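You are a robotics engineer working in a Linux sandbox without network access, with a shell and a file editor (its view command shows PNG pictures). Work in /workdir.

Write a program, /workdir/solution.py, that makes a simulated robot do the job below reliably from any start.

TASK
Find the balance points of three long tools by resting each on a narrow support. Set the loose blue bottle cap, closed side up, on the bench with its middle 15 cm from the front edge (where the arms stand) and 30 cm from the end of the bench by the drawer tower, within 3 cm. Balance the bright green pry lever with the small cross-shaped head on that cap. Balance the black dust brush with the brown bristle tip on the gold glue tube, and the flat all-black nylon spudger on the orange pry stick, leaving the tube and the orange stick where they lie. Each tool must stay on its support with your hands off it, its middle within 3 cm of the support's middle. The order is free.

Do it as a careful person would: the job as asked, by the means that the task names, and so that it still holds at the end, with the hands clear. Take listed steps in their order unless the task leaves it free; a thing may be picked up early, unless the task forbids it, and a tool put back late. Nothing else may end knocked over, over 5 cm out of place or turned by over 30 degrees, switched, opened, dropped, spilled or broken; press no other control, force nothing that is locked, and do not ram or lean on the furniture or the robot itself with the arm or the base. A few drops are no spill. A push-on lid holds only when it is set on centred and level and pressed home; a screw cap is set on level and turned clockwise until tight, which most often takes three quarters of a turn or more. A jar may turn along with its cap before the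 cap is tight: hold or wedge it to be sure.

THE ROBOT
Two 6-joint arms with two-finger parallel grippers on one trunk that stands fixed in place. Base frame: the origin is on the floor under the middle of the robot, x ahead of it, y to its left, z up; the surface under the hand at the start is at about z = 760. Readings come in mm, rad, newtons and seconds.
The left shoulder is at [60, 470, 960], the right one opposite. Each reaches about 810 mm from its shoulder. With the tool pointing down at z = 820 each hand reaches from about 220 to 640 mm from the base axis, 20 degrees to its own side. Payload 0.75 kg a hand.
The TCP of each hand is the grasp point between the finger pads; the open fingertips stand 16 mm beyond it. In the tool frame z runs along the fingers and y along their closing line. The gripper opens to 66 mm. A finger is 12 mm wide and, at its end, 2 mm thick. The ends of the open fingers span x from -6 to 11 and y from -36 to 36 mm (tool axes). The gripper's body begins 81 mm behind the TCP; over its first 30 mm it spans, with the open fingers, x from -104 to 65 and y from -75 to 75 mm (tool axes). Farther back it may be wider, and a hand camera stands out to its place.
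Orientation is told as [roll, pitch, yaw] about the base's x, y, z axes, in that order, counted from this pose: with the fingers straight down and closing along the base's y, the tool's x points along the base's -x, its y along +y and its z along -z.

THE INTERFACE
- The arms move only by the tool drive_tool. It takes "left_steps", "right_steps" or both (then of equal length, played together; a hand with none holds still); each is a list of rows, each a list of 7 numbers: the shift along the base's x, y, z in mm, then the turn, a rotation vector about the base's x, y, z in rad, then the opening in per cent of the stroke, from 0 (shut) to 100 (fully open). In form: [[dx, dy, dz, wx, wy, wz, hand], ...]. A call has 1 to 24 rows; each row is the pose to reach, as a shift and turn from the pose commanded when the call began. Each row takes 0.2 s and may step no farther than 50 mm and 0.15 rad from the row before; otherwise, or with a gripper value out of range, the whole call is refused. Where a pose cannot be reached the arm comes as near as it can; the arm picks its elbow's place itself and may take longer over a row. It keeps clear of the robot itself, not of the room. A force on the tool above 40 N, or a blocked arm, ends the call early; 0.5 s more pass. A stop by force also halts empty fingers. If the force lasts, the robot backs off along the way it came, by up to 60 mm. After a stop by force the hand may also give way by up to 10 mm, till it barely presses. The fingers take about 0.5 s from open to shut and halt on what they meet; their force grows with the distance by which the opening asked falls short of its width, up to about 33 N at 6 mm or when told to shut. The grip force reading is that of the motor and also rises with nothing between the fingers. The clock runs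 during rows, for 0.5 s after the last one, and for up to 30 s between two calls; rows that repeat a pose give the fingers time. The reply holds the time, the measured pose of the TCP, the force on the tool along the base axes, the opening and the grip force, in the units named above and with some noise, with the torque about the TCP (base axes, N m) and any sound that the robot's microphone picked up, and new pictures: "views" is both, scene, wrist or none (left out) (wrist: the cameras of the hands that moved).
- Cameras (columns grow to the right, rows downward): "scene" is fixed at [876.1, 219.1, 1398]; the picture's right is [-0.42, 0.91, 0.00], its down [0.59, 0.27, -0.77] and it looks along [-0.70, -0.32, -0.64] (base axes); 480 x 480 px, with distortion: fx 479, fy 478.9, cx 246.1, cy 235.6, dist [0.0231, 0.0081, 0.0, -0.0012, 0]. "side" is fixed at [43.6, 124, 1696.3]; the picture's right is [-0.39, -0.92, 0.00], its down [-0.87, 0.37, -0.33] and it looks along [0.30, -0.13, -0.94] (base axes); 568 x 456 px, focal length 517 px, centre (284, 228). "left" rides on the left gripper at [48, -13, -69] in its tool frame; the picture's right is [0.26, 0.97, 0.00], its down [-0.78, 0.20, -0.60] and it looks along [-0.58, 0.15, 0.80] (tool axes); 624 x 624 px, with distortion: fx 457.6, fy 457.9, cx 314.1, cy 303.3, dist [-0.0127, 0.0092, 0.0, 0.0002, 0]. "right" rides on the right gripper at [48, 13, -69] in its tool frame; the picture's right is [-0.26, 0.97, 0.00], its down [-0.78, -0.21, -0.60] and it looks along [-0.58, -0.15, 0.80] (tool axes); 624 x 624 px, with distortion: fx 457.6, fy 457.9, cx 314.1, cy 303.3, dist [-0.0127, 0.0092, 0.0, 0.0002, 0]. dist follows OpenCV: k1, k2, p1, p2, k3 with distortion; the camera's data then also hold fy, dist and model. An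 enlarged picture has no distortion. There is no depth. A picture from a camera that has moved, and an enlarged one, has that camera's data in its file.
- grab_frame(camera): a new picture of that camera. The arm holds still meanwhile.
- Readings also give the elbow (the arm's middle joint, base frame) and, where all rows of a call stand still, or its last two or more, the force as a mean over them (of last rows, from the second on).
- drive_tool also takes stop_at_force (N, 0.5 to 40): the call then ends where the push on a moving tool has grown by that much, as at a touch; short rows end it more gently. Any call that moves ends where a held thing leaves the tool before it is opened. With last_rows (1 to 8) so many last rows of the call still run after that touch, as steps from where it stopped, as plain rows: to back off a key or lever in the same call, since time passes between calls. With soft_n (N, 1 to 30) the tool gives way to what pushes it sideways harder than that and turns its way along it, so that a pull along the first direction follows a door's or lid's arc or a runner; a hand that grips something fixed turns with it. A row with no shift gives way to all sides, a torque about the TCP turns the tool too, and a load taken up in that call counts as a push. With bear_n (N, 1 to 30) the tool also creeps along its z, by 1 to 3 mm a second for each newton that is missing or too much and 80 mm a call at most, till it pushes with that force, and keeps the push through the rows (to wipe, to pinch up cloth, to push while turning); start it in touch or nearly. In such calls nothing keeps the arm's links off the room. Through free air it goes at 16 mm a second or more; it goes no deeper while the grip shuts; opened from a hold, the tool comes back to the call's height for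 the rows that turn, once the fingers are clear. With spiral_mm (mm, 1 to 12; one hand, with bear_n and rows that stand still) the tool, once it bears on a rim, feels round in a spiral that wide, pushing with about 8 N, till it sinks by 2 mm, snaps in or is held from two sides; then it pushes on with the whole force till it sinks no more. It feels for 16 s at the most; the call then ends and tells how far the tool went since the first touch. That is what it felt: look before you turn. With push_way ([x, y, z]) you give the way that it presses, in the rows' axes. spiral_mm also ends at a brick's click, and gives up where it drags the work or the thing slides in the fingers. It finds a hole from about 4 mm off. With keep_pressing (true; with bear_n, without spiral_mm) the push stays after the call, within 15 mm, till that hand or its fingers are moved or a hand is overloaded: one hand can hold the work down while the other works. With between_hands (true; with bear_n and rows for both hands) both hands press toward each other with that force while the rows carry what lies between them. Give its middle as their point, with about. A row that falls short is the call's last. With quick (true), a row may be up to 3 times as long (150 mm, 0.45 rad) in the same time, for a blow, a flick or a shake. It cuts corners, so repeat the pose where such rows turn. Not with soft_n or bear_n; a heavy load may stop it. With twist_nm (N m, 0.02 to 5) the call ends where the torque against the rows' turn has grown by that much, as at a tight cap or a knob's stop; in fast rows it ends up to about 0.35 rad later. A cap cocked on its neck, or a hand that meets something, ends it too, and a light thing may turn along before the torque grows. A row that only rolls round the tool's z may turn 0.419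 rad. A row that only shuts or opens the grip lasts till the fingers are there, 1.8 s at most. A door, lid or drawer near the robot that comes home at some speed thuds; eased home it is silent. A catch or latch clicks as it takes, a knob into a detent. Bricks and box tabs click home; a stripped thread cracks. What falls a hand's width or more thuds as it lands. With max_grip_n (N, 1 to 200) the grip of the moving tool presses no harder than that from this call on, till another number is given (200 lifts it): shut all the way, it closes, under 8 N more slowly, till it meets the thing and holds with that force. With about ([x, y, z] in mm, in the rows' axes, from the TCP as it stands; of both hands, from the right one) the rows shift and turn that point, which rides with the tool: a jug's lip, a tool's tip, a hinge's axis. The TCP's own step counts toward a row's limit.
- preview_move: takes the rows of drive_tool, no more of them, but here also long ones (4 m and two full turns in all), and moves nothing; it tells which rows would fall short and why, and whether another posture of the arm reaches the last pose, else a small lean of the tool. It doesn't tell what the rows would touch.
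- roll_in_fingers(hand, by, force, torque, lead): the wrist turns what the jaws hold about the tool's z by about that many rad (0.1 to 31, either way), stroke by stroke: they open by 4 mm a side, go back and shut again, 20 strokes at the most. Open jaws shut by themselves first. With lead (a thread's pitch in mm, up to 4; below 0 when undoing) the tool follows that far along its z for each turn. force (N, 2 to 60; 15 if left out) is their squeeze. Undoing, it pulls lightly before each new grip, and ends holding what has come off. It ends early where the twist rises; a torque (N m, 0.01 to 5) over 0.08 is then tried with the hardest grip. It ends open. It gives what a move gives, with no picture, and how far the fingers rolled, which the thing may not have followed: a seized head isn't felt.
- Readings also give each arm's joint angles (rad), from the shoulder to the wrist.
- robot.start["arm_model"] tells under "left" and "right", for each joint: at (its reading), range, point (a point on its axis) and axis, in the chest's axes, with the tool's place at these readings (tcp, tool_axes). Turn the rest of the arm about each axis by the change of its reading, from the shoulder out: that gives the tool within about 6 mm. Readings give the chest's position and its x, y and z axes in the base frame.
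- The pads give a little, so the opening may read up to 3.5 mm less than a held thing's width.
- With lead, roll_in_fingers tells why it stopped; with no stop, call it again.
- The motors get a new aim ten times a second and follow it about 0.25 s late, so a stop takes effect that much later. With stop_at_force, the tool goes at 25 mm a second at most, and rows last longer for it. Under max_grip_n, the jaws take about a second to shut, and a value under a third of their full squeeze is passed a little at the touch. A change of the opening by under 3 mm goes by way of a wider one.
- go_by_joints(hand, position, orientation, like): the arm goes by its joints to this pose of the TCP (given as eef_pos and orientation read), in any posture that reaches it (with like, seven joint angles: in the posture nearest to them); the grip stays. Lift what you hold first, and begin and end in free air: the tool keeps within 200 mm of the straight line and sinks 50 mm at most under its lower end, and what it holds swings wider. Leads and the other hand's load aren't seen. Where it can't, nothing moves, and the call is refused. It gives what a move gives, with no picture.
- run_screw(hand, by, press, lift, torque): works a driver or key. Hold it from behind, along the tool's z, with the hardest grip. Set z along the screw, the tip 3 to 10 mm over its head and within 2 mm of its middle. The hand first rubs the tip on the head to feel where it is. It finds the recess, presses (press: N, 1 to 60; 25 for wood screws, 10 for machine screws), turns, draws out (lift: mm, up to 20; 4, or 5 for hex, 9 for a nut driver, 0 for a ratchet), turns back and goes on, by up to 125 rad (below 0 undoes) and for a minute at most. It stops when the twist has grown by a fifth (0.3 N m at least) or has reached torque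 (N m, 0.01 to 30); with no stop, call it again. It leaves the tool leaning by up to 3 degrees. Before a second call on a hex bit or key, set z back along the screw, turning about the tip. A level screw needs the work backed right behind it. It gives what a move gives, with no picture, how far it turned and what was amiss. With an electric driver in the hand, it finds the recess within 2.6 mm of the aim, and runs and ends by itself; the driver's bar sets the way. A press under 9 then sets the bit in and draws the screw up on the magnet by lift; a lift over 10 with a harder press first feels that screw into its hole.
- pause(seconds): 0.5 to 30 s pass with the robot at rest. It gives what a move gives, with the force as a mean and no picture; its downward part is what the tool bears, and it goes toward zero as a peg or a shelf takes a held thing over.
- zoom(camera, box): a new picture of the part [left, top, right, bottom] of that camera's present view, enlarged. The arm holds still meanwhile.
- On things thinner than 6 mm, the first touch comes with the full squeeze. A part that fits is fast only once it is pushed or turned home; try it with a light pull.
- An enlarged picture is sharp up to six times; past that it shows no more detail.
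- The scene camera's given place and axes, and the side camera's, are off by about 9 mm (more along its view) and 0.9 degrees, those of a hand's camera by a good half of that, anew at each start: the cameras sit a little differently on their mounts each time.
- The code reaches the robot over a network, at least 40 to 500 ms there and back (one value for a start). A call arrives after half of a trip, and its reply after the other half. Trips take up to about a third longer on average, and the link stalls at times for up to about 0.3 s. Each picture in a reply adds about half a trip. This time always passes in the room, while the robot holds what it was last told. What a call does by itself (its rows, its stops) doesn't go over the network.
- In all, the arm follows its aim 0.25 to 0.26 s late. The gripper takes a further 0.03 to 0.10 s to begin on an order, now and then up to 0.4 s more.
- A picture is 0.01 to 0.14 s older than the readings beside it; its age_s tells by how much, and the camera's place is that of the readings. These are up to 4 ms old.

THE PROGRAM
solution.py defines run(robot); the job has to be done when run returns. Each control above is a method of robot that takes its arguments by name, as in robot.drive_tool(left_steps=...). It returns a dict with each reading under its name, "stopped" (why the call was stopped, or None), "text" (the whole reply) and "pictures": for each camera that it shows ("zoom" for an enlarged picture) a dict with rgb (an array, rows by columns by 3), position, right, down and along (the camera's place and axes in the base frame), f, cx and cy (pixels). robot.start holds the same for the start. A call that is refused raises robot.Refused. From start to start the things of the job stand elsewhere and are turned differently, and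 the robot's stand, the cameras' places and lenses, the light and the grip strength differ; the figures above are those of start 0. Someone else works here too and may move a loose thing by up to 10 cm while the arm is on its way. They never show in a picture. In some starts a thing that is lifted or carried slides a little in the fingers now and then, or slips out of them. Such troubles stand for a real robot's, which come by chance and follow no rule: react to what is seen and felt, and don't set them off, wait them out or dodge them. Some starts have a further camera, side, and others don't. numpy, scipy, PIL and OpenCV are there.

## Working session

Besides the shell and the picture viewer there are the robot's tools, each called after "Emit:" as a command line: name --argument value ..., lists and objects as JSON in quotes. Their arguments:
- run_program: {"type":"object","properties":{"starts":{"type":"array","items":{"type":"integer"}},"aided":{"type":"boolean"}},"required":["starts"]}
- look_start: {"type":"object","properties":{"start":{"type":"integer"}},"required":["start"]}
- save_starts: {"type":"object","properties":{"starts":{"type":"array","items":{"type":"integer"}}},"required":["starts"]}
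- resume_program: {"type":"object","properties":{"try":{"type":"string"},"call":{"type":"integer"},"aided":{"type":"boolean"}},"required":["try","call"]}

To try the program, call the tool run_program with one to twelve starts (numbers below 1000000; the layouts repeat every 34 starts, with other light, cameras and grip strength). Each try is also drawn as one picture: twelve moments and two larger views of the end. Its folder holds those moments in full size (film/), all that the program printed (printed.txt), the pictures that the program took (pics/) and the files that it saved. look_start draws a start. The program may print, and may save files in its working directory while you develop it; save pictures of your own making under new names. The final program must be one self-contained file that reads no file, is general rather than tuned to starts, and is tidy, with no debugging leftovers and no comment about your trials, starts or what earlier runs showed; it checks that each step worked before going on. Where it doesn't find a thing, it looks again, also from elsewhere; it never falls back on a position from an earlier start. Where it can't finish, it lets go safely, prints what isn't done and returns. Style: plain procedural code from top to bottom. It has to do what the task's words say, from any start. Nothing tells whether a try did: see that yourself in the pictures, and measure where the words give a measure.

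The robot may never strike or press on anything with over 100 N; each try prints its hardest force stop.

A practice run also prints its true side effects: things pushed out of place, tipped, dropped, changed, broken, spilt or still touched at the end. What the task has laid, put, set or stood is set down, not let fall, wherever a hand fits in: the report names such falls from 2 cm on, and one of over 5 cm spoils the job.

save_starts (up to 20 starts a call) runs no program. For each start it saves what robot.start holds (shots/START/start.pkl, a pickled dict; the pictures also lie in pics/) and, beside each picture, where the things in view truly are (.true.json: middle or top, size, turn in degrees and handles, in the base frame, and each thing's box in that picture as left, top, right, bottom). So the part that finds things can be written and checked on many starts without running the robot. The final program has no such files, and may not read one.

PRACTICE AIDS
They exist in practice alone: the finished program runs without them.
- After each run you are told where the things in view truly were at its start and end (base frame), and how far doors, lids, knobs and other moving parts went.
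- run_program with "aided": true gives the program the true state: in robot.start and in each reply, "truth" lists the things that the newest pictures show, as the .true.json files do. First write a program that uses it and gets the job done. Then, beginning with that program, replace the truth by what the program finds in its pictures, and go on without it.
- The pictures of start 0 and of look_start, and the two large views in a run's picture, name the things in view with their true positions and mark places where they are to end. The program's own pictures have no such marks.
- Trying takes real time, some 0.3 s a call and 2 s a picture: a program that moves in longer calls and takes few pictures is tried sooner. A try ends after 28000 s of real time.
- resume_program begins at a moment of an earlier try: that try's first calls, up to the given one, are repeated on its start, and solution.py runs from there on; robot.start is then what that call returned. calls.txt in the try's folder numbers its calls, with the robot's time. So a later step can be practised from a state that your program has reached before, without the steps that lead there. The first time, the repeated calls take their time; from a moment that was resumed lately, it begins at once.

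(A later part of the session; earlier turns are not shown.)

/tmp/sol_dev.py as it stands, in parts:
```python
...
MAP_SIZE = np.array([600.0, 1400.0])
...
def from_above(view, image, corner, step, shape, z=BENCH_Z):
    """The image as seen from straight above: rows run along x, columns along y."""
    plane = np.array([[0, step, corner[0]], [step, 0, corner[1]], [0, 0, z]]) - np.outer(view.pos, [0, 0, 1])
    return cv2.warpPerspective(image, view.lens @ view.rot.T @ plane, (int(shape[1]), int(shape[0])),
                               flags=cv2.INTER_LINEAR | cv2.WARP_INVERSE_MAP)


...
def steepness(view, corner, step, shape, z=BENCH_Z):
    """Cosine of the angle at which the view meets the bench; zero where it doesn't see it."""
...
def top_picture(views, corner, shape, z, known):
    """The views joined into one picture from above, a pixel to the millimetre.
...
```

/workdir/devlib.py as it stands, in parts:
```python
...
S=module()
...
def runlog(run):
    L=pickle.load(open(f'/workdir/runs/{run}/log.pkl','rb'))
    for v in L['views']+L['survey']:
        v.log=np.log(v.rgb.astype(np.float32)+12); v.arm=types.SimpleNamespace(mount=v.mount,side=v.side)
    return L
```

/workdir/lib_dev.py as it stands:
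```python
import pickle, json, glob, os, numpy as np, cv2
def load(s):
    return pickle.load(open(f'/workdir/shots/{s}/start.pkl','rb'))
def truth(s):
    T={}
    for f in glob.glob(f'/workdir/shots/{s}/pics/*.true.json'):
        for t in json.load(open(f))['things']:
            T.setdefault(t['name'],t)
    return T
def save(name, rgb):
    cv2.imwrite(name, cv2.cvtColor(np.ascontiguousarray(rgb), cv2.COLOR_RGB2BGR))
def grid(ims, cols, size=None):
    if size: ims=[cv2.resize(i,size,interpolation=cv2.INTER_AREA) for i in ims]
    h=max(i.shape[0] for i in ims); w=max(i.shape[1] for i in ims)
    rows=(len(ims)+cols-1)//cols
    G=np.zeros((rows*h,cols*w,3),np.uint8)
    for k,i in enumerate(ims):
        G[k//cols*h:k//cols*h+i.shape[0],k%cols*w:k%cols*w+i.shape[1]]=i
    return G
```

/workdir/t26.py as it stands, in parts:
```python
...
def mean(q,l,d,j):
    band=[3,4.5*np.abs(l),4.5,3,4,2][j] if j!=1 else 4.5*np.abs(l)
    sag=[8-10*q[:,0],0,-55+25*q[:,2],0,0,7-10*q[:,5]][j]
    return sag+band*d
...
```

View /workdir/v/show.png

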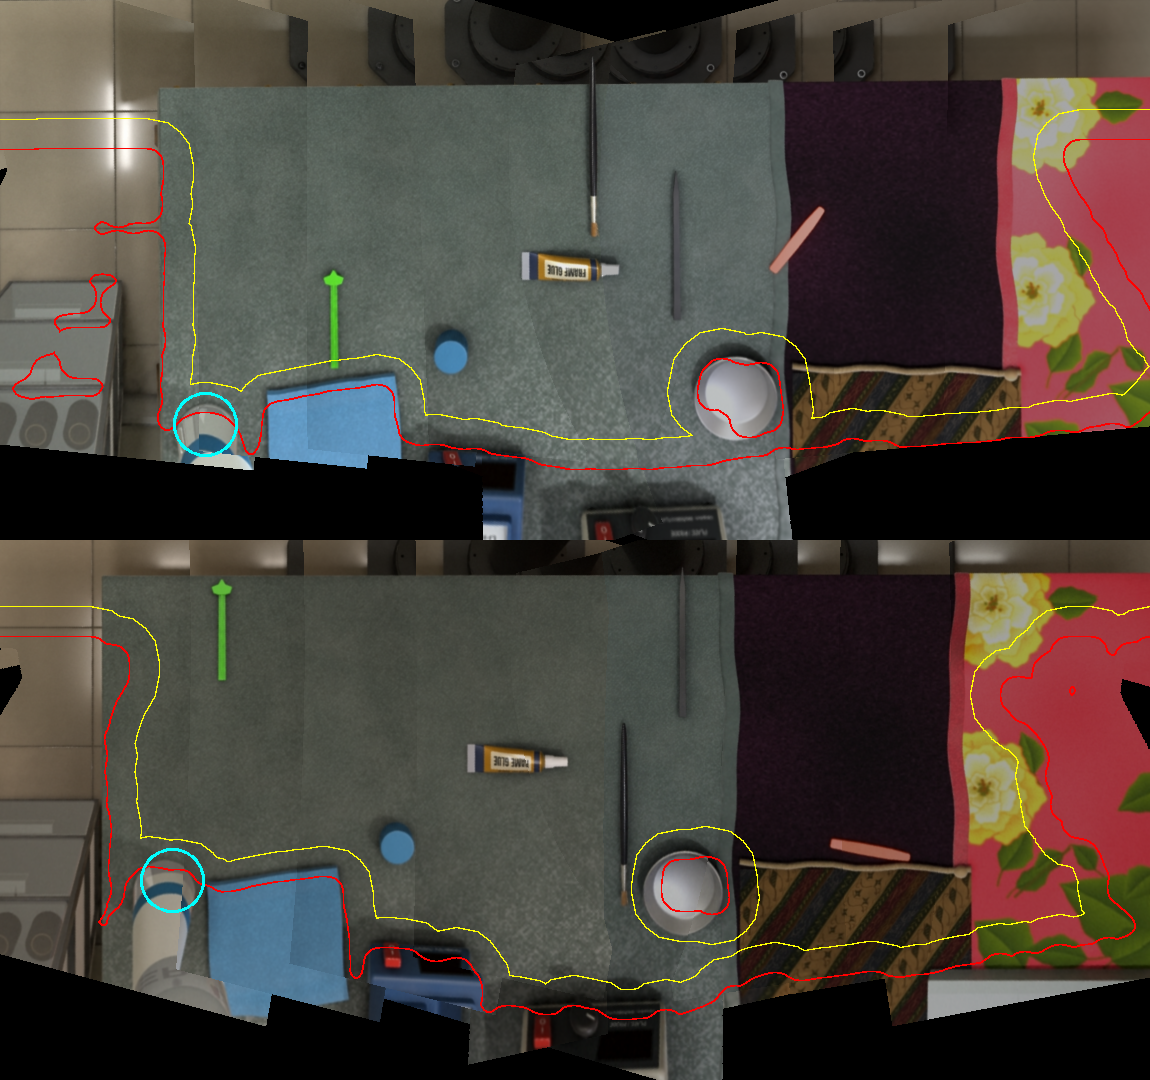

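```bash
cd /workdir; cat > t50.py <<'E'
from devlib import *
import sys
ims=[]
for run in sys.argv[1:]:
    L=runlog(run); s=int(run.split('start')[1]); T=truth(s%34)
    V=L['survey'][-10:]; shape=S.MAP_SIZE.astype(int)
    pic=S.top_picture(V,S.MAP_CORNER,shape,764.,[])
    lo=np.full((*shape,3),9,np.float32); hi=-lo
    for v in V:
        flat=S.from_above(v,cv2.GaussianBlur(v.log,(0,0),1.5),S.MAP_CORNER,1.0,shape,764.)
        cos=S.steepness(v,S.MAP_CORNER,1.0,shape,764.); seen=cos>0.45
        sh=(cos>0.7)&(pic[...,3]>0)
        flat+=np.median((pic[...,:3]-flat)[sh].mean(axis=1))
        lo[seen]=np.minimum(lo,flat)[seen]; hi[seen]=np.maximum(hi,flat)[seen]
    d=np.clip((hi-lo).max(axis=2),0,2)
    im=np.dstack([np.clip(d*250,0,255).astype(np.uint8)]*3).copy()
    room=L['room'].astype(np.float32)
    im[(np.abs(room)<1)]=(255,0,0)
    if 'water bottle' in T:
        b=T['water bottle']; c=np.array(b['centre'][:2])-S.MAP_CORNER
        cv2.circle(im,(int(c[1]),int(c[0])),int(b['size'][0]/2),(0,255,255),2)
    ims.append(im[250:,200:1200]); del L
save('v/show.png',np.vstack(ims))
E
python t50.py 026_start258 024_start174 024_start132
```

```text
(no output)
```

View /workdir/v/show.png

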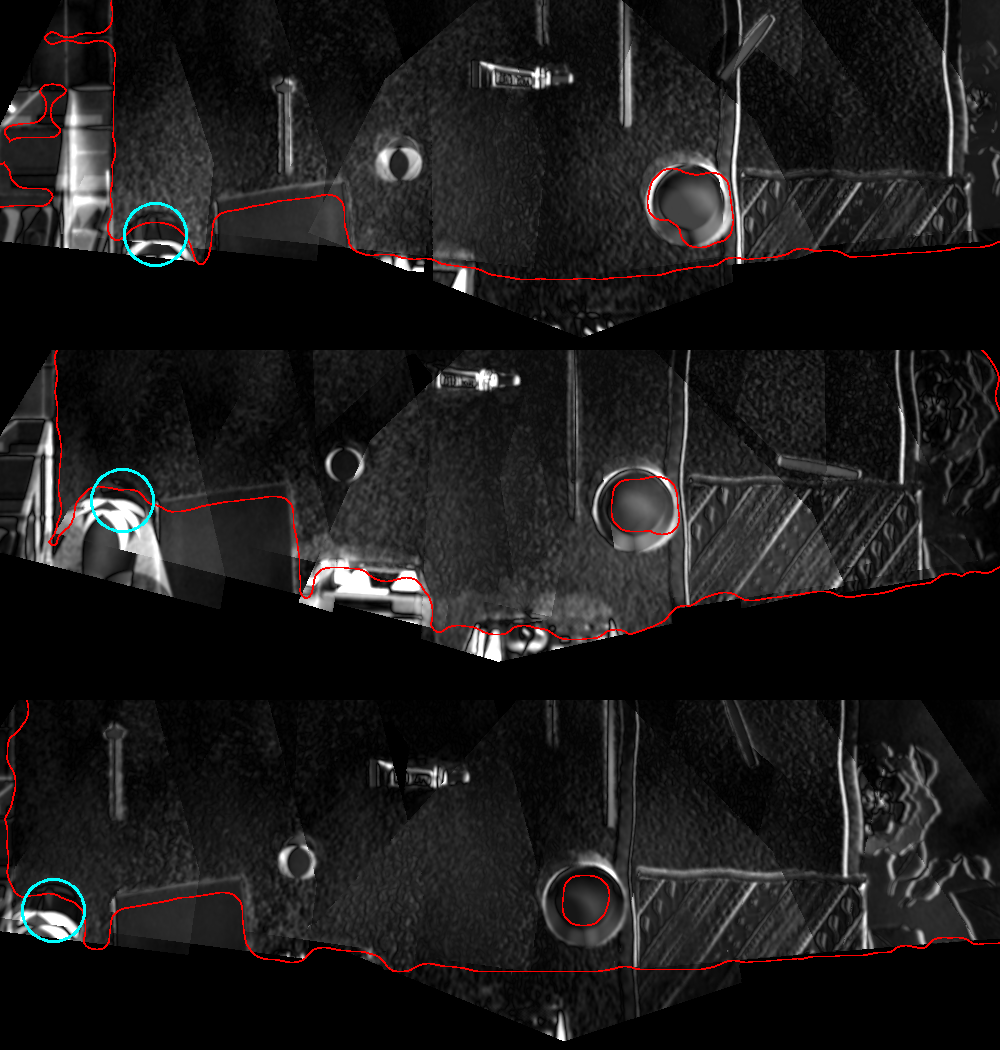

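```bash
cd /workdir; ls; ls src; wc -l src/*; cat final.sh mk.sh; cat src/e_look*
```

```text
brief.sh
devlib.py
final.sh
fitshow.py
kin0.py
lib_dev.py
lint.py
mk.sh
pics
res.sh
runs
shots
show.py
solution.py
src
src_bak25
start0
t1.py
t10.py
t11.py
t12.py
t13.py
t14.py
t15.py
t16.py
t17.py
t18.py
t19.py
t2.py
t20.py
t21.py
t22.py
t23.py
t24.py
t25.py
t26.py
t27.py
t28.py
t29.py
t3.py
t30.py
t31.py
t32.py
t33.py
t34.py
t35.py
t36.py
t37.py
t38.py
t39.py
t4.py
t40.py
t41.py
t42.py
t43.py
t44.py
t45.py
t46.py
t47.py
t48.py
t49.py
t5.py
t50.py
t6.py
t7.py
t8.py
t9.py
trace.txt
v
vis0.py
a_head.py
b_arm.py
c_cam.py
d_things.py
e_look.py
f_handle.py
g_main.py
y_trace.py
z_brush.py
z_data.py
z_fault.py
z_first.py
z_id.py
z_id2.py
z_main.py
z_probe.py
z_survey_test.py
   88 src/a_head.py
  158 src/b_arm.py
  259 src/c_cam.py
  271 src/d_things.py
  235 src/e_look.py
  265 src/f_handle.py
  133 src/g_main.py
   48 src/y_trace.py
   66 src/z_brush.py
   49 src/z_data.py
   87 src/z_fault.py
   35 src/z_first.py
   22 src/z_id.py
   30 src/z_id2.py
   19 src/z_main.py
   40 src/z_probe.py
   21 src/z_survey_test.py
 1826 total
#!/bin/bash
cd /workdir; cat src/[a-g]_*.py | grep -v '^ *TRACE(' > ${1:-solution.py}; python lint.py ${1:-solution.py}
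#!/bin/bash
cd /workdir; cat src/[a-y]_*.py src/$1 > solution.py; python -c "import ast;ast.parse(open('solution.py').read())"


# ---------------------------------------------------------------- looking

def others(work, thing):
    return [other for other in work.things.values() if other is not thing and other.middle is not None]


def strangers(work, thing):
    """The other things, but for the one that it rests on or carries in the end."""
    return [other for other in others(work, thing)
            if SUPPORTS.get(thing.name) != other.name and SUPPORTS.get(other.name) != thing.name]


def follow_load(arm):
    """Keep the held thing's place in step with the hand."""
    if arm.held:
        (tip, rot), (point, axes), thing = fingertips(arm), arm.held.hold, arm.held.thing
        thing.axis = rot @ axes[:, 0]
        thing.middle = tip + rot @ point - thing.balance * thing.axis


def see(work, arm, tip, rot, **options):
    """Move, take a hand picture and locate it."""
    view = make_view(arm, move(arm, tip, rot, views="wrist", **options))
    mask_fingers(view)
    follow_load(arm)
    view.located = locate(work.bench, view, [box_of(thing) for thing in others(work, None)])
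    follow_load(arm)
    TRACE("see", work, arm, view, tip, rot)
    return view


def place_over(arm, tip, rot, z):
    """The place at that height over tip, drawn in as far as the arm's reach asks for."""
    inward = np.r_[unit([330.0, 300.0 * arm.sign] - tip[:2]), 0.0]
    places = [np.r_[tip[:2], z] + back * inward for back in range(0, 150, 10)]
    return min(places, key=lambda place: strain(arm, place, rot) + np.linalg.norm(place - places[0]) / 80)


def lift_hand(arm, z=SAFE_Z):
    tip, rot = fingertips(arm)
    if tip[2] < z - 15:
        move(arm, place_over(arm, tip, rot, z), rot)


def park(arm):
    spot = np.array([280.0, 400.0 * arm.sign, 970.0])
    if np.linalg.norm(fingertips(arm)[0] - spot) > 40:
        lift_hand(arm)
        move(arm, spot, hand_axes(0.0), pace=40.0)


def call_on(work, arm):
    """Get the other arm out of the way and this one up to a safe height."""
    for other in work.arms:
        if other is not arm:
            park(other)
    lift_hand(arm)


def survey(work, shift=0.0):
    """Pictures of the whole working area from high up."""
    views = []
    for arm in work.arms:
        lift_hand(arm, 985.0)
    for arm in work.arms:
        call_on(work, arm)
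        arm.grip = 100.0
        for x, y, z, yaw, pitch in SURVEY[arm.side]:
            tip, rot = np.array([x + shift, y, z]), hand_axes(yaw, pitch)
            views.append(see(work, arm, tip, rot) if work.bench else make_view(arm, move(arm, tip, rot, views="wrist")))
    TRACE("survey", work, views)
    return views


def find_edge(bench, picture, angles, offsets, span):
    """The line at which the bare cloth ends in a step of colour: its inward normal and its offset."""
    soft, best = cv2.GaussianBlur(picture, (0, 0), 3.0), (0.15, None, None)
    for angle in angles:
        inward, along = heading(angle), heading(angle + np.pi / 2)
        lines = offsets[:, None, None] * inward + np.linspace(*span, 50)[:, None] * along
        inner, outer = (map_values(soft, lines + side * inward) for side in (4, -4))
        step = np.linalg.norm((inner - outer)[..., :3] @ TONES.T, axis=2) * (inner[..., 3] + outer[..., 3] > 1.98)
        inner, outer = (map_values(bench.bare, lines + side * inward).mean(axis=1) for side in (25, -25))
        score = np.tanh(step / 0.5).mean(axis=1) * ramp(inner, 0.1, 0.5) * (1 - outer)
        if score.max() > best[0]:
            best = (score.max(), angle, offsets[score.argmax()])
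    return best[1:]


def measure_bench(work, views):
    """Find the bench's edges, and from them the place for the cap."""
    picture = top_picture(views, MAP_CORNER, MAP_SIZE.astype(int), BENCH_Z, [])
    angles = np.radians(np.arange(-10, 10.1, 0.5))
    angle, front = find_edge(work.bench, picture, angles, np.arange(140.0, 380), (-330, 300))
    if angle is None:
        raise RuntimeError("the bench's front edge wasn't found")
    _, end = find_edge(work.bench, picture, [angle + np.pi / 2], np.arange(-720.0, -150), (-front - 130, -front - 15))
    if end is None:
        raise RuntimeError("the bench's end wasn't found")
    work.inward = heading(angle)
    work.goal = turn(angle * UP) @ [front + CAP_FROM_FRONT, end + CAP_FROM_END, BENCH_Z]
    TRACE("bench", work, front, end, angle)


def matches_on_cloth(work, thing, views, corner, shape, z):
    """The best matches of the thing that have bare cloth on both sides."""
    picture, kept = top_picture(views, corner, shape, z, strangers(work, thing)), []
    for score, middle, axis in match_stripes(thing, picture, corner, z):
        beside = np.outer(thing.wide + np.arange(10, 40, 5), frame_of(axis)[:, 1])[:, None]
        line = spine(thing, middle, axis, 15)
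        bare = min(map_values(work.bench.bare, line + side * beside).mean() for side in (-1, 1))
        kept.append((score * ramp(bare, 0.0, 0.45), middle, axis))
    kept.sort(key=lambda match: -match[0])
    return [match for match in kept[:3] if match[0] > max(0.35, 0.75 * kept[0][0])]


def is_possible(work, thing, middle, axis):
    """Whether the thing could lie there: on or just above the bench, and not in the place of another."""
    line = spine(thing, middle, axis, 20)
    return (line[:, 2].min() > BENCH_Z + thing.rest - 4 and middle[2] < BENCH_Z + thing.rest + 25
            and all(np.mean(gaps(line * [1, 1, 0], other) < 6) < 0.6 for other in strangers(work, thing)))


def find_roughly(work, thing, views):
    """Find the thing anywhere in the survey's pictures."""
    best = (0.04, None, None)
    for score, middle, axis in matches_on_cloth(work, thing, views, np.array([150.0, -600.0]), (500, 1100),
                                                BENCH_Z + thing.rest):
        near = sorted(views, key=lambda view: np.linalg.norm(view.pos - middle))[:3]
        poses = [(fit_outline(thing, middle, axis, [view], 5, 8), view) for view in near]
        clear, pose = max(((clearness(thing, *pose, [view]), pose) for pose, view in poses), key=lambda pair: pair[0])
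        if score ** 2 * clear > best[0] and is_possible(work, thing, *pose):
            best = (score ** 2 * clear, *pose)
    thing.middle, thing.axis = best[1:]
    TRACE("rough", work, thing, best[0])


def map_obstacles(work, views):
    """Find how far every place is from bulky things (room) and from all that would prop a tool up (leeway).

    A bulky thing hides the cloth's grain; a cord on the cloth shows as a long, thin, light line.
    """
    def distances(mask):
        return cv2.distanceTransform((~mask).astype(np.uint8), cv2.DIST_L2, 5)

    shape = MAP_SIZE.astype(int)
    places = np.c_[MAP_CORNER + np.indices(shape).reshape(2, -1).T, np.zeros(shape.prod())]
    foreign = (places - work.goal) @ work.inward + CAP_FROM_FRONT > 60
    for thing in others(work, None):
        foreign &= gaps(places, thing) > 4 + thing.rest
    foreign = foreign.reshape(shape)
    covered = foreign & (cv2.blur(work.bench.bare[::2, ::2].astype(np.float32), (15, 15)) < 0.5)
    work.room = distances(distances(~covered) > 17) - 17
    light = top_picture(views, MAP_CORNER, shape, BENCH_Z + 4, [])[..., :3].mean(axis=2)
    disc = cv2.getStructuringElement(cv2.MORPH_ELLIPSE, (11, 11))
    lines = foreign & (cv2.morphologyEx(light, cv2.MORPH_TOPHAT, disc) > 0.35)
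    _, labels, boxes, _ = cv2.connectedComponentsWithStats(lines.astype(np.uint8))
    work.leeway = np.minimum(work.room - 8, distances(lines & (np.hypot(*boxes.T[2:4])[labels] > 45)))


def viewpoints(work, thing):
    """An arm, its tool axes and two places from which its camera sees all of the thing from either side."""
    left = frame_of(thing.axis)[:, 1]
    points = spine(thing, thing.middle, thing.axis * (1 + 12 / thing.half), 9)
    points = np.r_[points + (thing.wide + 6) * left, points - (thing.wide + 6) * left]
    facing = np.arctan(thing.axis[1] / (thing.axis[0] or 1e-9))
    best = (np.inf,)
    for arm, yaw, pitch, roll in product(work.arms, (0, facing / 2, facing), (0.2, 0, -0.2, -0.4), (-0.3, 0, 0.3)):
        rot = hand_axes(yaw, pitch, roll)
        offset, axes = arm.mount
        change = 0.0 if np.linalg.norm(fingertips(arm)[0] - thing.middle) < 250 else 0.2
        for height, back, aside in product((200, 240), (0, 40, 80, 120, 170), (-25, 0, 25)):
            centre = np.r_[thing.middle[:2], BENCH_Z + height] - back * heading(yaw) + aside * heading(yaw + np.pi / 2)
            cost = change + (back / 200) ** 2 + (height - 200) / 200 + (pitch ** 2 + roll ** 2) + 0.1 * yaw ** 2
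            tips = []
            for camera in (centre + 42 * left, centre - 42 * left):
                tips.append(camera - rot @ (offset - TIP))
                if cost < best[0]:
                    cost += 4 * np.mean(sample(arm.free, pixels(arm.lens, camera, rot @ axes, points)) == 0)
                    cost += strain(arm, tips[-1], rot) + ramp(tips[-1][2] + (BODY @ rot[2])[:4].min(), 950, 935) * 3
            if cost < best[0]:
                best = (cost, arm, rot, tips)
    if best[0] == np.inf:
        thing.middle = None
        raise RuntimeError("the %s is out of reach" % thing.name)
    return best[1:]


def measure(work, thing, views):
    """Measure the thing in two close pictures.  False if it isn't about where it was."""
    if thing.name not in SUPPORTS:
        thing.middle, thing.axis = laid_flat(thing)
    best = (thing.rating, None, None)
    corner, shape = thing.middle[:2] - thing.half - 110, (int(2 * thing.half) + 220,) * 2
    z = min(thing.middle[2], BENCH_Z + 16.0)
    for pair in (views, views[::-1]):
        matches = matches_on_cloth(work, thing, pair[:1], corner, shape, z)
        for score, middle, axis in matches + [(0.4, thing.middle, thing.axis)] * (pair is views):
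            for way in (1, -1) if thing.section == "top" else (1,):
                if thing.name in SUPPORTS:
                    pose = fit_in_space(thing, middle, way * axis, pair)
                else:
                    pose = fit_outline(thing, middle, axis, pair, 6, 10)
                rating = score * clearness(thing, *pose, views)
                if rating > best[0] and is_possible(work, thing, *pose):
                    best = (rating, *pose)
    TRACE("close", work, thing, best, views)
    if best[1] is None or not all(view.located for view in views):
        return False
    moved = np.linalg.norm((best[1] - thing.middle)[:2]) > 20
    thing.middle, thing.axis = best[1:]
    line = spine(thing, thing.middle, thing.axis, 30)
    if thing.name in SUPPORTS and all(gaps(line * [1, 1, 0], other).min() > 0 for other in others(work, thing)):
        if line[:, 2].max() < BENCH_Z + thing.rest + 5:
            thing.middle, thing.axis = fit_outline(thing, *laid_flat(thing), views, 2, 3)
    return not moved


def look_at(work, thing):
    """Measure the thing from close by, hunting for it where it has gone; returns the pictures."""
    for attempt in range(6):
        if thing.middle is None or attempt in (2, 4):
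            find_roughly(work, thing, survey(work, 6.0 * attempt))
        if thing.middle is not None:
            arm, rot, tips = viewpoints(work, thing)
            call_on(work, arm)
            arm.grip = 100.0
            tips.sort(key=lambda tip: np.linalg.norm(tip - fingertips(arm)[0]))
            views = [see(work, arm, tip, rot) for tip in tips]
            if measure(work, thing, views):
                return views
    thing.middle = None
    raise RuntimeError("the %s wasn't found" % thing.name)
```

```bash
cd /workdir; cat src/f_handle*
```

```text
# ---------------------------------------------------------------- planning

def balance_point(thing):
    return thing.middle + thing.balance * thing.axis


def crowding(points, things):
    """A cost for the points coming near any of these things."""
    return sum(2 * ramp(gaps(points, thing).min(), 5.0, -1.0) for thing in things)


def hand_cost(work, arm, thing, tip, rot):
    """A cost for having the hand there: for the arm's reach, the fingers' room and the gripper's room."""
    cost = strain(arm, tip, rot)
    if cost < np.inf:
        fingers = tip + [(x * (6 + 0.3 * up), side * (spread + 0.45 * up), -up) for up, spread, x, side
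                         in product((0, 8, 16), (4, thing.opening / 2 + 2), (-1, 0, 1), (-1, 1))] @ rot.T
        body = tip + BODY @ rot.T
        cost += crowding(fingers, others(work, thing)) + ramp(map_values(work.leeway, fingers[:12]).min(), 4.0, 0.0)
        cost += 0.6 * ramp(map_values(work.room, body).min(), 30.0, 0.0) + 3 * ramp(body[:, 2].min() - BENCH_Z, 35, 20)
    return cost


def grasps(work, thing):
    """Ways to take hold of the thing, cheapest first.  The hand goes beside the balance point, to clear a support."""
    if thing.name == "cap":
        ways = [(heading(yaw), 0.0) for yaw in np.arange(-1.2, 1.3, 0.3)]
    else:
        ways = [(way * thing.axis, way * grip) for way in (1, -1) for grip in (-40, -30, -23, 0, 23, 30, 40)
                if half_width(thing, thing.balance + grip + np.arange(-9, 10)).max() < thing.opening / 2 - 4]
    pitches, rolls, found = (0.15, 0, -0.15, -0.3, -0.42, -0.55), (0, -0.1, 0.1), []
    for (ahead, offset), arm, pitch, roll in product(ways, work.arms, pitches, rolls):
        frame = frame_of(ahead)
        rot = frame @ hand_axes(0.0, pitch, roll)
        above_foot = 5 * abs(np.sin(pitch)) + 8 * abs(roll) + (3.0 if thing.name == "cap" else 0.0)
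        tip = balance_point(thing) + offset * ahead + (above_foot - thing.rest) * frame[:, 2]
        tip[2] = max(tip[2], BENCH_Z + above_foot)
        cost = 2 * abs(pitch) + 80 * roll ** 2 + ((offset - 15) / 90) ** 2 + 0.05 * hand_angles(rot)[0] ** 2
        found.append(SimpleNamespace(cost=cost + hand_cost(work, arm, thing, tip, rot), arm=arm, tip=tip, rot=rot,
                                     grip=offset * ahead @ thing.axis))
    return sorted(found, key=lambda grasp: grasp.cost)


def make_place(thing, point, frame, cost=0.0, grip=None, support=None):
    """A place for the thing's balance point and axes, with points all over its foot there.

    grip tells where along the thing the hand has to be, if that matters.
    """
    foot = [(s - thing.balance, side * half_width(thing, s), -thing.rest)
            for s in np.linspace(-thing.half, thing.half, 30) for side in (-1, 0, 1)]
    return SimpleNamespace(point=point, frame=frame, foot=point + foot @ frame.T, cost=cost, grip=grip, support=support)


def resting_places(work, thing):
    """The ways to set the thing down where it belongs."""
    if thing.name == "cap":
        return [make_place(thing, work.goal + thing.rest * UP, turn(yaw * UP)) for yaw in np.arange(24) * np.pi / 12]
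    support = work.things[SUPPORTS[thing.name]]
    around = [other for other in others(work, thing) if other is not support]
    axes, places = frame_of(support.axis), []
    for (spot, normal, yaw, grip, cost), way in product(support.seats, (1, -1)):
        ahead, normal = way * axes @ heading(yaw), axes @ unit(normal)
        normal = unit(normal - (normal @ ahead) * ahead)
        place = make_place(thing, support.middle + axes @ spot - support.rest * UP + thing.rest * normal,
                           np.c_[ahead, np.cross(normal, ahead), normal], cost, grip and way * grip, support)
        place.cost += crowding(place.foot, around) + 8 * ramp(map_values(work.leeway, place.foot).min(), 10, 0) ** 2
        place.cost += sum(ramp(abs(np.cross(axis, ahead)[2]), 0.3, 0.0) for axis in thing.failed)
        if grip and place.grip * ahead[0] < 0:
            place.cost += 0.6                   # from behind, the support would fill the hand camera's view
        places.append(place)
    return places


def spare_places(work, thing, target, apart=0.0):
    """Free spots of the bench that are handy for the place target, but so many mm apart from it.

    A round thing is laid down a little rolled, so that it comes to lie on one of its flats.
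    """
    near, lean = target.point, turn(np.cross(UP, target.frame[:, 2]))
    arm = min(work.arms, key=lambda arm: strain(arm, near, lean @ hand_axes(0.0, -0.3)))
    roll = -0.2 * arm.sign if thing.section == "round" else 0.0
    places = []
    for x, y, yaw, way in product(range(-90, 91, 30), range(-210, 211, 30), (-0.5, 0.0, 0.5), (1, -1)):
        point = np.r_[near[:2] + (x, y), BENCH_Z + thing.rest]
        place = make_place(thing, point, turn(yaw * UP) @ turn([roll, 0, 0]) * [way, way, 1])
        room = min([map_values(work.leeway, place.foot).min()]
                   + [gaps(place.foot, other).min() for other in others(work, thing)])
        place.cost = (strain(arm, point + 40 * work.inward, DOWN) + np.hypot(x, y) / 600 + 3 * ramp(room, 30, 0)
                      + 0.5 * (1 - map_values(work.bench.bare, place.foot).mean()))
        from_front = ((place.foot - work.goal) @ work.inward).min() + CAP_FROM_FRONT
        if from_front > 15 and np.linalg.norm(place.foot - near, axis=1).min() > apart:
            places.append(place)
    return places


def hold_of(thing, tip, rot):
    """The thing's balance point and axes in the tool frame, once the jaws have centred and squared it."""
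    point = rot.T @ (balance_point(thing) - tip) * [1, 0, 1]
    ahead = unit(np.cross(rot[:, 1], UP)) if thing.name == "cap" else thing.axis
    ahead = unit(rot.T @ ahead * [1, 0, 1])
    left = np.array([0.0, -np.sign(ahead[0]), 0.0])
    return point, np.c_[ahead, left, np.cross(ahead, left)]


def hand_for(hold, point, frame):
    """Fingertips and tool axes that put the held thing's balance point and axes there."""
    rot = frame @ hold[1].T
    return point - rot @ hold[0], rot


def plan(work, thing, places):
    """The best grasp together with the best of these places for it, as (cost, grasp, place)."""
    best = (np.inf, None, None)
    places = sorted(places, key=lambda place: place.cost)
    for grasp in grasps(work, thing):
        hold = hold_of(thing, grasp.tip, grasp.rot)
        for place in places:
            cost = grasp.cost + place.cost
            if cost >= best[0]:
                break
            if place.grip is None or abs(place.grip - grasp.grip) < 2:
                tip, rot = hand_for(hold, place.point, place.frame)
                swing = (hand_angles(rot) - hand_angles(grasp.rot))[0]
                cost += 0.05 * swing ** 2 + hand_cost(work, grasp.arm, thing, tip, rot)
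                if cost < best[0]:
                    best = (cost, grasp, place)
    TRACE("plan", work, thing, best)
    return best


# ---------------------------------------------------------------- handling

def is_still_there(thing, view):
    """Whether the view shows the thing's outline where it was, or too little of that place to tell."""
    middle, axis = fit_outline(thing, thing.middle, thing.axis, [view], 3.0, 3.0 if thing.name == "cap" else 0.0)
    clear = clearness(thing, middle, axis, [view])
    points = middle + silhouette(thing, middle, axis, view)[0] @ frame_of(axis).T
    shown = np.mean(sample(view.free, project(view, points)))
    TRACE("still", thing, clear, middle, axis, shown)
    return clear > 0.15 or shown < 0.25


def is_gripping(arm, thing):
    return -4.0 < arm.width - 2 * half_width(thing, 0.0) < 3.0


def press_on(work, arm, tip, rot, slack, pace):
    """Go up or down by sight to within slack of that pose, aiming past it while friction holds the hand back.

    Returns how far past it the last aim was.
    """
    way, past = np.sign(tip[2] - fingertips(arm)[0][2]), 0.0
    for attempt in range(5):
        see(work, arm, tip + way * past * UP, rot, pace=pace, learn=way > 0 and attempt == 0)
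        short = way * (tip[2] - fingertips(arm)[0][2])
        if short < slack + 0.4 * attempt or (way < 0 and arm.force[2] > 9.0):
            break
        past = min(past + max(short - 1.5, 0.0), 9.0)
    return past


def pick_up(work, thing, grasp):
    """Go down on the thing by sight and shut the jaws on it."""
    arm, tip, rot = grasp.arm, grasp.tip, grasp.rot
    call_on(work, arm)
    arm.grip = 100.0 * thing.opening / STROKE
    move(arm, place_over(arm, tip, rot, SAFE_Z), rot)
    for height, pace in ((45.0, 20.0), (20.0 if thing.name == "cap" else 11.0, 10.0)):
        if not is_still_there(thing, see(work, arm, tip + height * UP, rot, pace=pace)):
            raise RuntimeError("the %s isn't where it was" % thing.name)
    if abs((fingertips(arm)[0] - tip) @ rot[:, 1]) > 1.5:
        move(arm, tip + height * UP, rot)
    if press_on(work, arm, tip - 0.5 * UP, rot, 1.7, 3.0) > 0:
        move(arm, *fingertips(arm), learn=False)            # ease off, or the jaws would drag on the cloth
    set_grip(arm, 0.0, max_grip_n=thing.squeeze)
    TRACE("grip", work, arm, thing)
    if not is_gripping(arm, thing):
        raise RuntimeError("the jaws missed the %s" % thing.name)
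    tip, rot = fingertips(arm)
    hold = hold_of(thing, tip, rot)
    arm.held = SimpleNamespace(thing=thing, hold=hold, taken_from=make_place(thing, tip + rot @ hold[0], rot @ hold[1]))


def carry_height(work, thing, start, end):
    """How high the thing's underside has to go to pass over whatever lies near its way."""
    way = np.linspace(start, end, 30) * [1, 1, 0]
    tops = [spine(other, other.middle, other.axis)[:, 2].max() + other.rest for other in others(work, thing)
            if gaps(way, other).min() < thing.half + 35]
    if map_values(work.room, way).min() < thing.half + 10:
        tops.append(BENCH_Z + 15)
    top = max(tops + [BENCH_Z + 2, end[2] - thing.rest])
    return max(min(top + 19.0, BENCH_Z + HIGHEST_CARRY), start[2] - thing.rest)


def let_go(arm, steps=HANDLING["release"]):
    """Open the jaws by these steps and draw the fingers straight back.

    After a first small step the jaws still fence a round thing in, till it has settled.
    """
    arm.held, width = None, arm.width
    for step in steps:
        set_grip(arm, width + step)
    tip, rot = fingertips(arm)
    move(arm, tip + 30 * unit(UP - (UP @ rot[:, 1]) * rot[:, 1]), rot, pace=8.0, learn=False)


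def set_down(work, arm, place):
    """Carry the held thing to the place, lower it there by sight and let go."""
    thing, hold, start = arm.held.thing, arm.held.hold, balance_point(arm.held.thing)
    height = carry_height(work, thing, start, place.point) + thing.rest
    tip, rot = fingertips(arm)
    tip = tip + (height - start[2]) * UP
    press_on(work, arm, tip, rot, 4.0, 6.0)
    end, end_rot = hand_for(hold, np.r_[place.point[:2], height], place.frame)
    angles, swing = hand_angles(rot), hand_angles(end_rot) - hand_angles(rot)
    legs = int(np.linalg.norm(end - tip) / 130 + abs(swing[0]) / 1.5) + 1
    for part in np.arange(1, legs + 1) / legs:
        view = see(work, arm, tip + part * (end - tip), hand_axes(*(angles + part * swing)), pace=15.0)
        if not is_gripping(arm, thing):
            raise RuntimeError("the %s has slipped" % thing.name)
    if place.support and not is_still_there(place.support, view):
        raise RuntimeError("the %s isn't where it was" % place.support.name)
    for _ in range(4 if place.support else 1):
        tip, rot = hand_for(hold, place.point + 4.0 * UP, place.frame)
        see(work, arm, tip, rot, pace=5.0)
        if np.all(np.abs((fingertips(arm)[0] - tip) @ frame_of(place.frame[:, 0])) < thing.tolerance):
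            break
    tip, rot = hand_for(hold, place.point - thing.press * UP, place.frame)
    press_on(work, arm, tip, rot, 0.7 if place.support else 1.7, 1.5)
    TRACE("release", work, arm, thing, place.point, place.frame)
    let_go(arm, thing.release if place.support else HANDLING["release"])


def carry(work, thing, places):
    """Take the thing to the best of these places; returns that."""
    cost, grasp, place = plan(work, thing, places)
    if cost == np.inf:
        raise RuntimeError("no arm can take the %s to its place" % thing.name)
    pick_up(work, thing, grasp)
    set_down(work, grasp.arm, place)
    return place


def back_out(work, arm):
    """After a mishap, put back what is still held, open the jaws and lift the hand."""
    follow_load(arm)
    if arm.grip == 0:
        set_grip(arm, 0.0)
        if arm.held and is_gripping(arm, arm.held.thing):
            set_down(work, arm, arm.held.taken_from)
        else:
            let_go(arm)
    lift_hand(arm)


def withdraw(work, arm):
    """Lay down on the spot what couldn't be put back, and take the hand out of the way."""
    if arm.held:
        follow_load(arm)
        thing, (tip, rot) = arm.held.thing, fingertips(arm)
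        press_on(work, arm, tip + (laid_flat(thing)[0] - thing.middle), rot, 1.7, 3.0)
        let_go(arm)
    park(arm)
```

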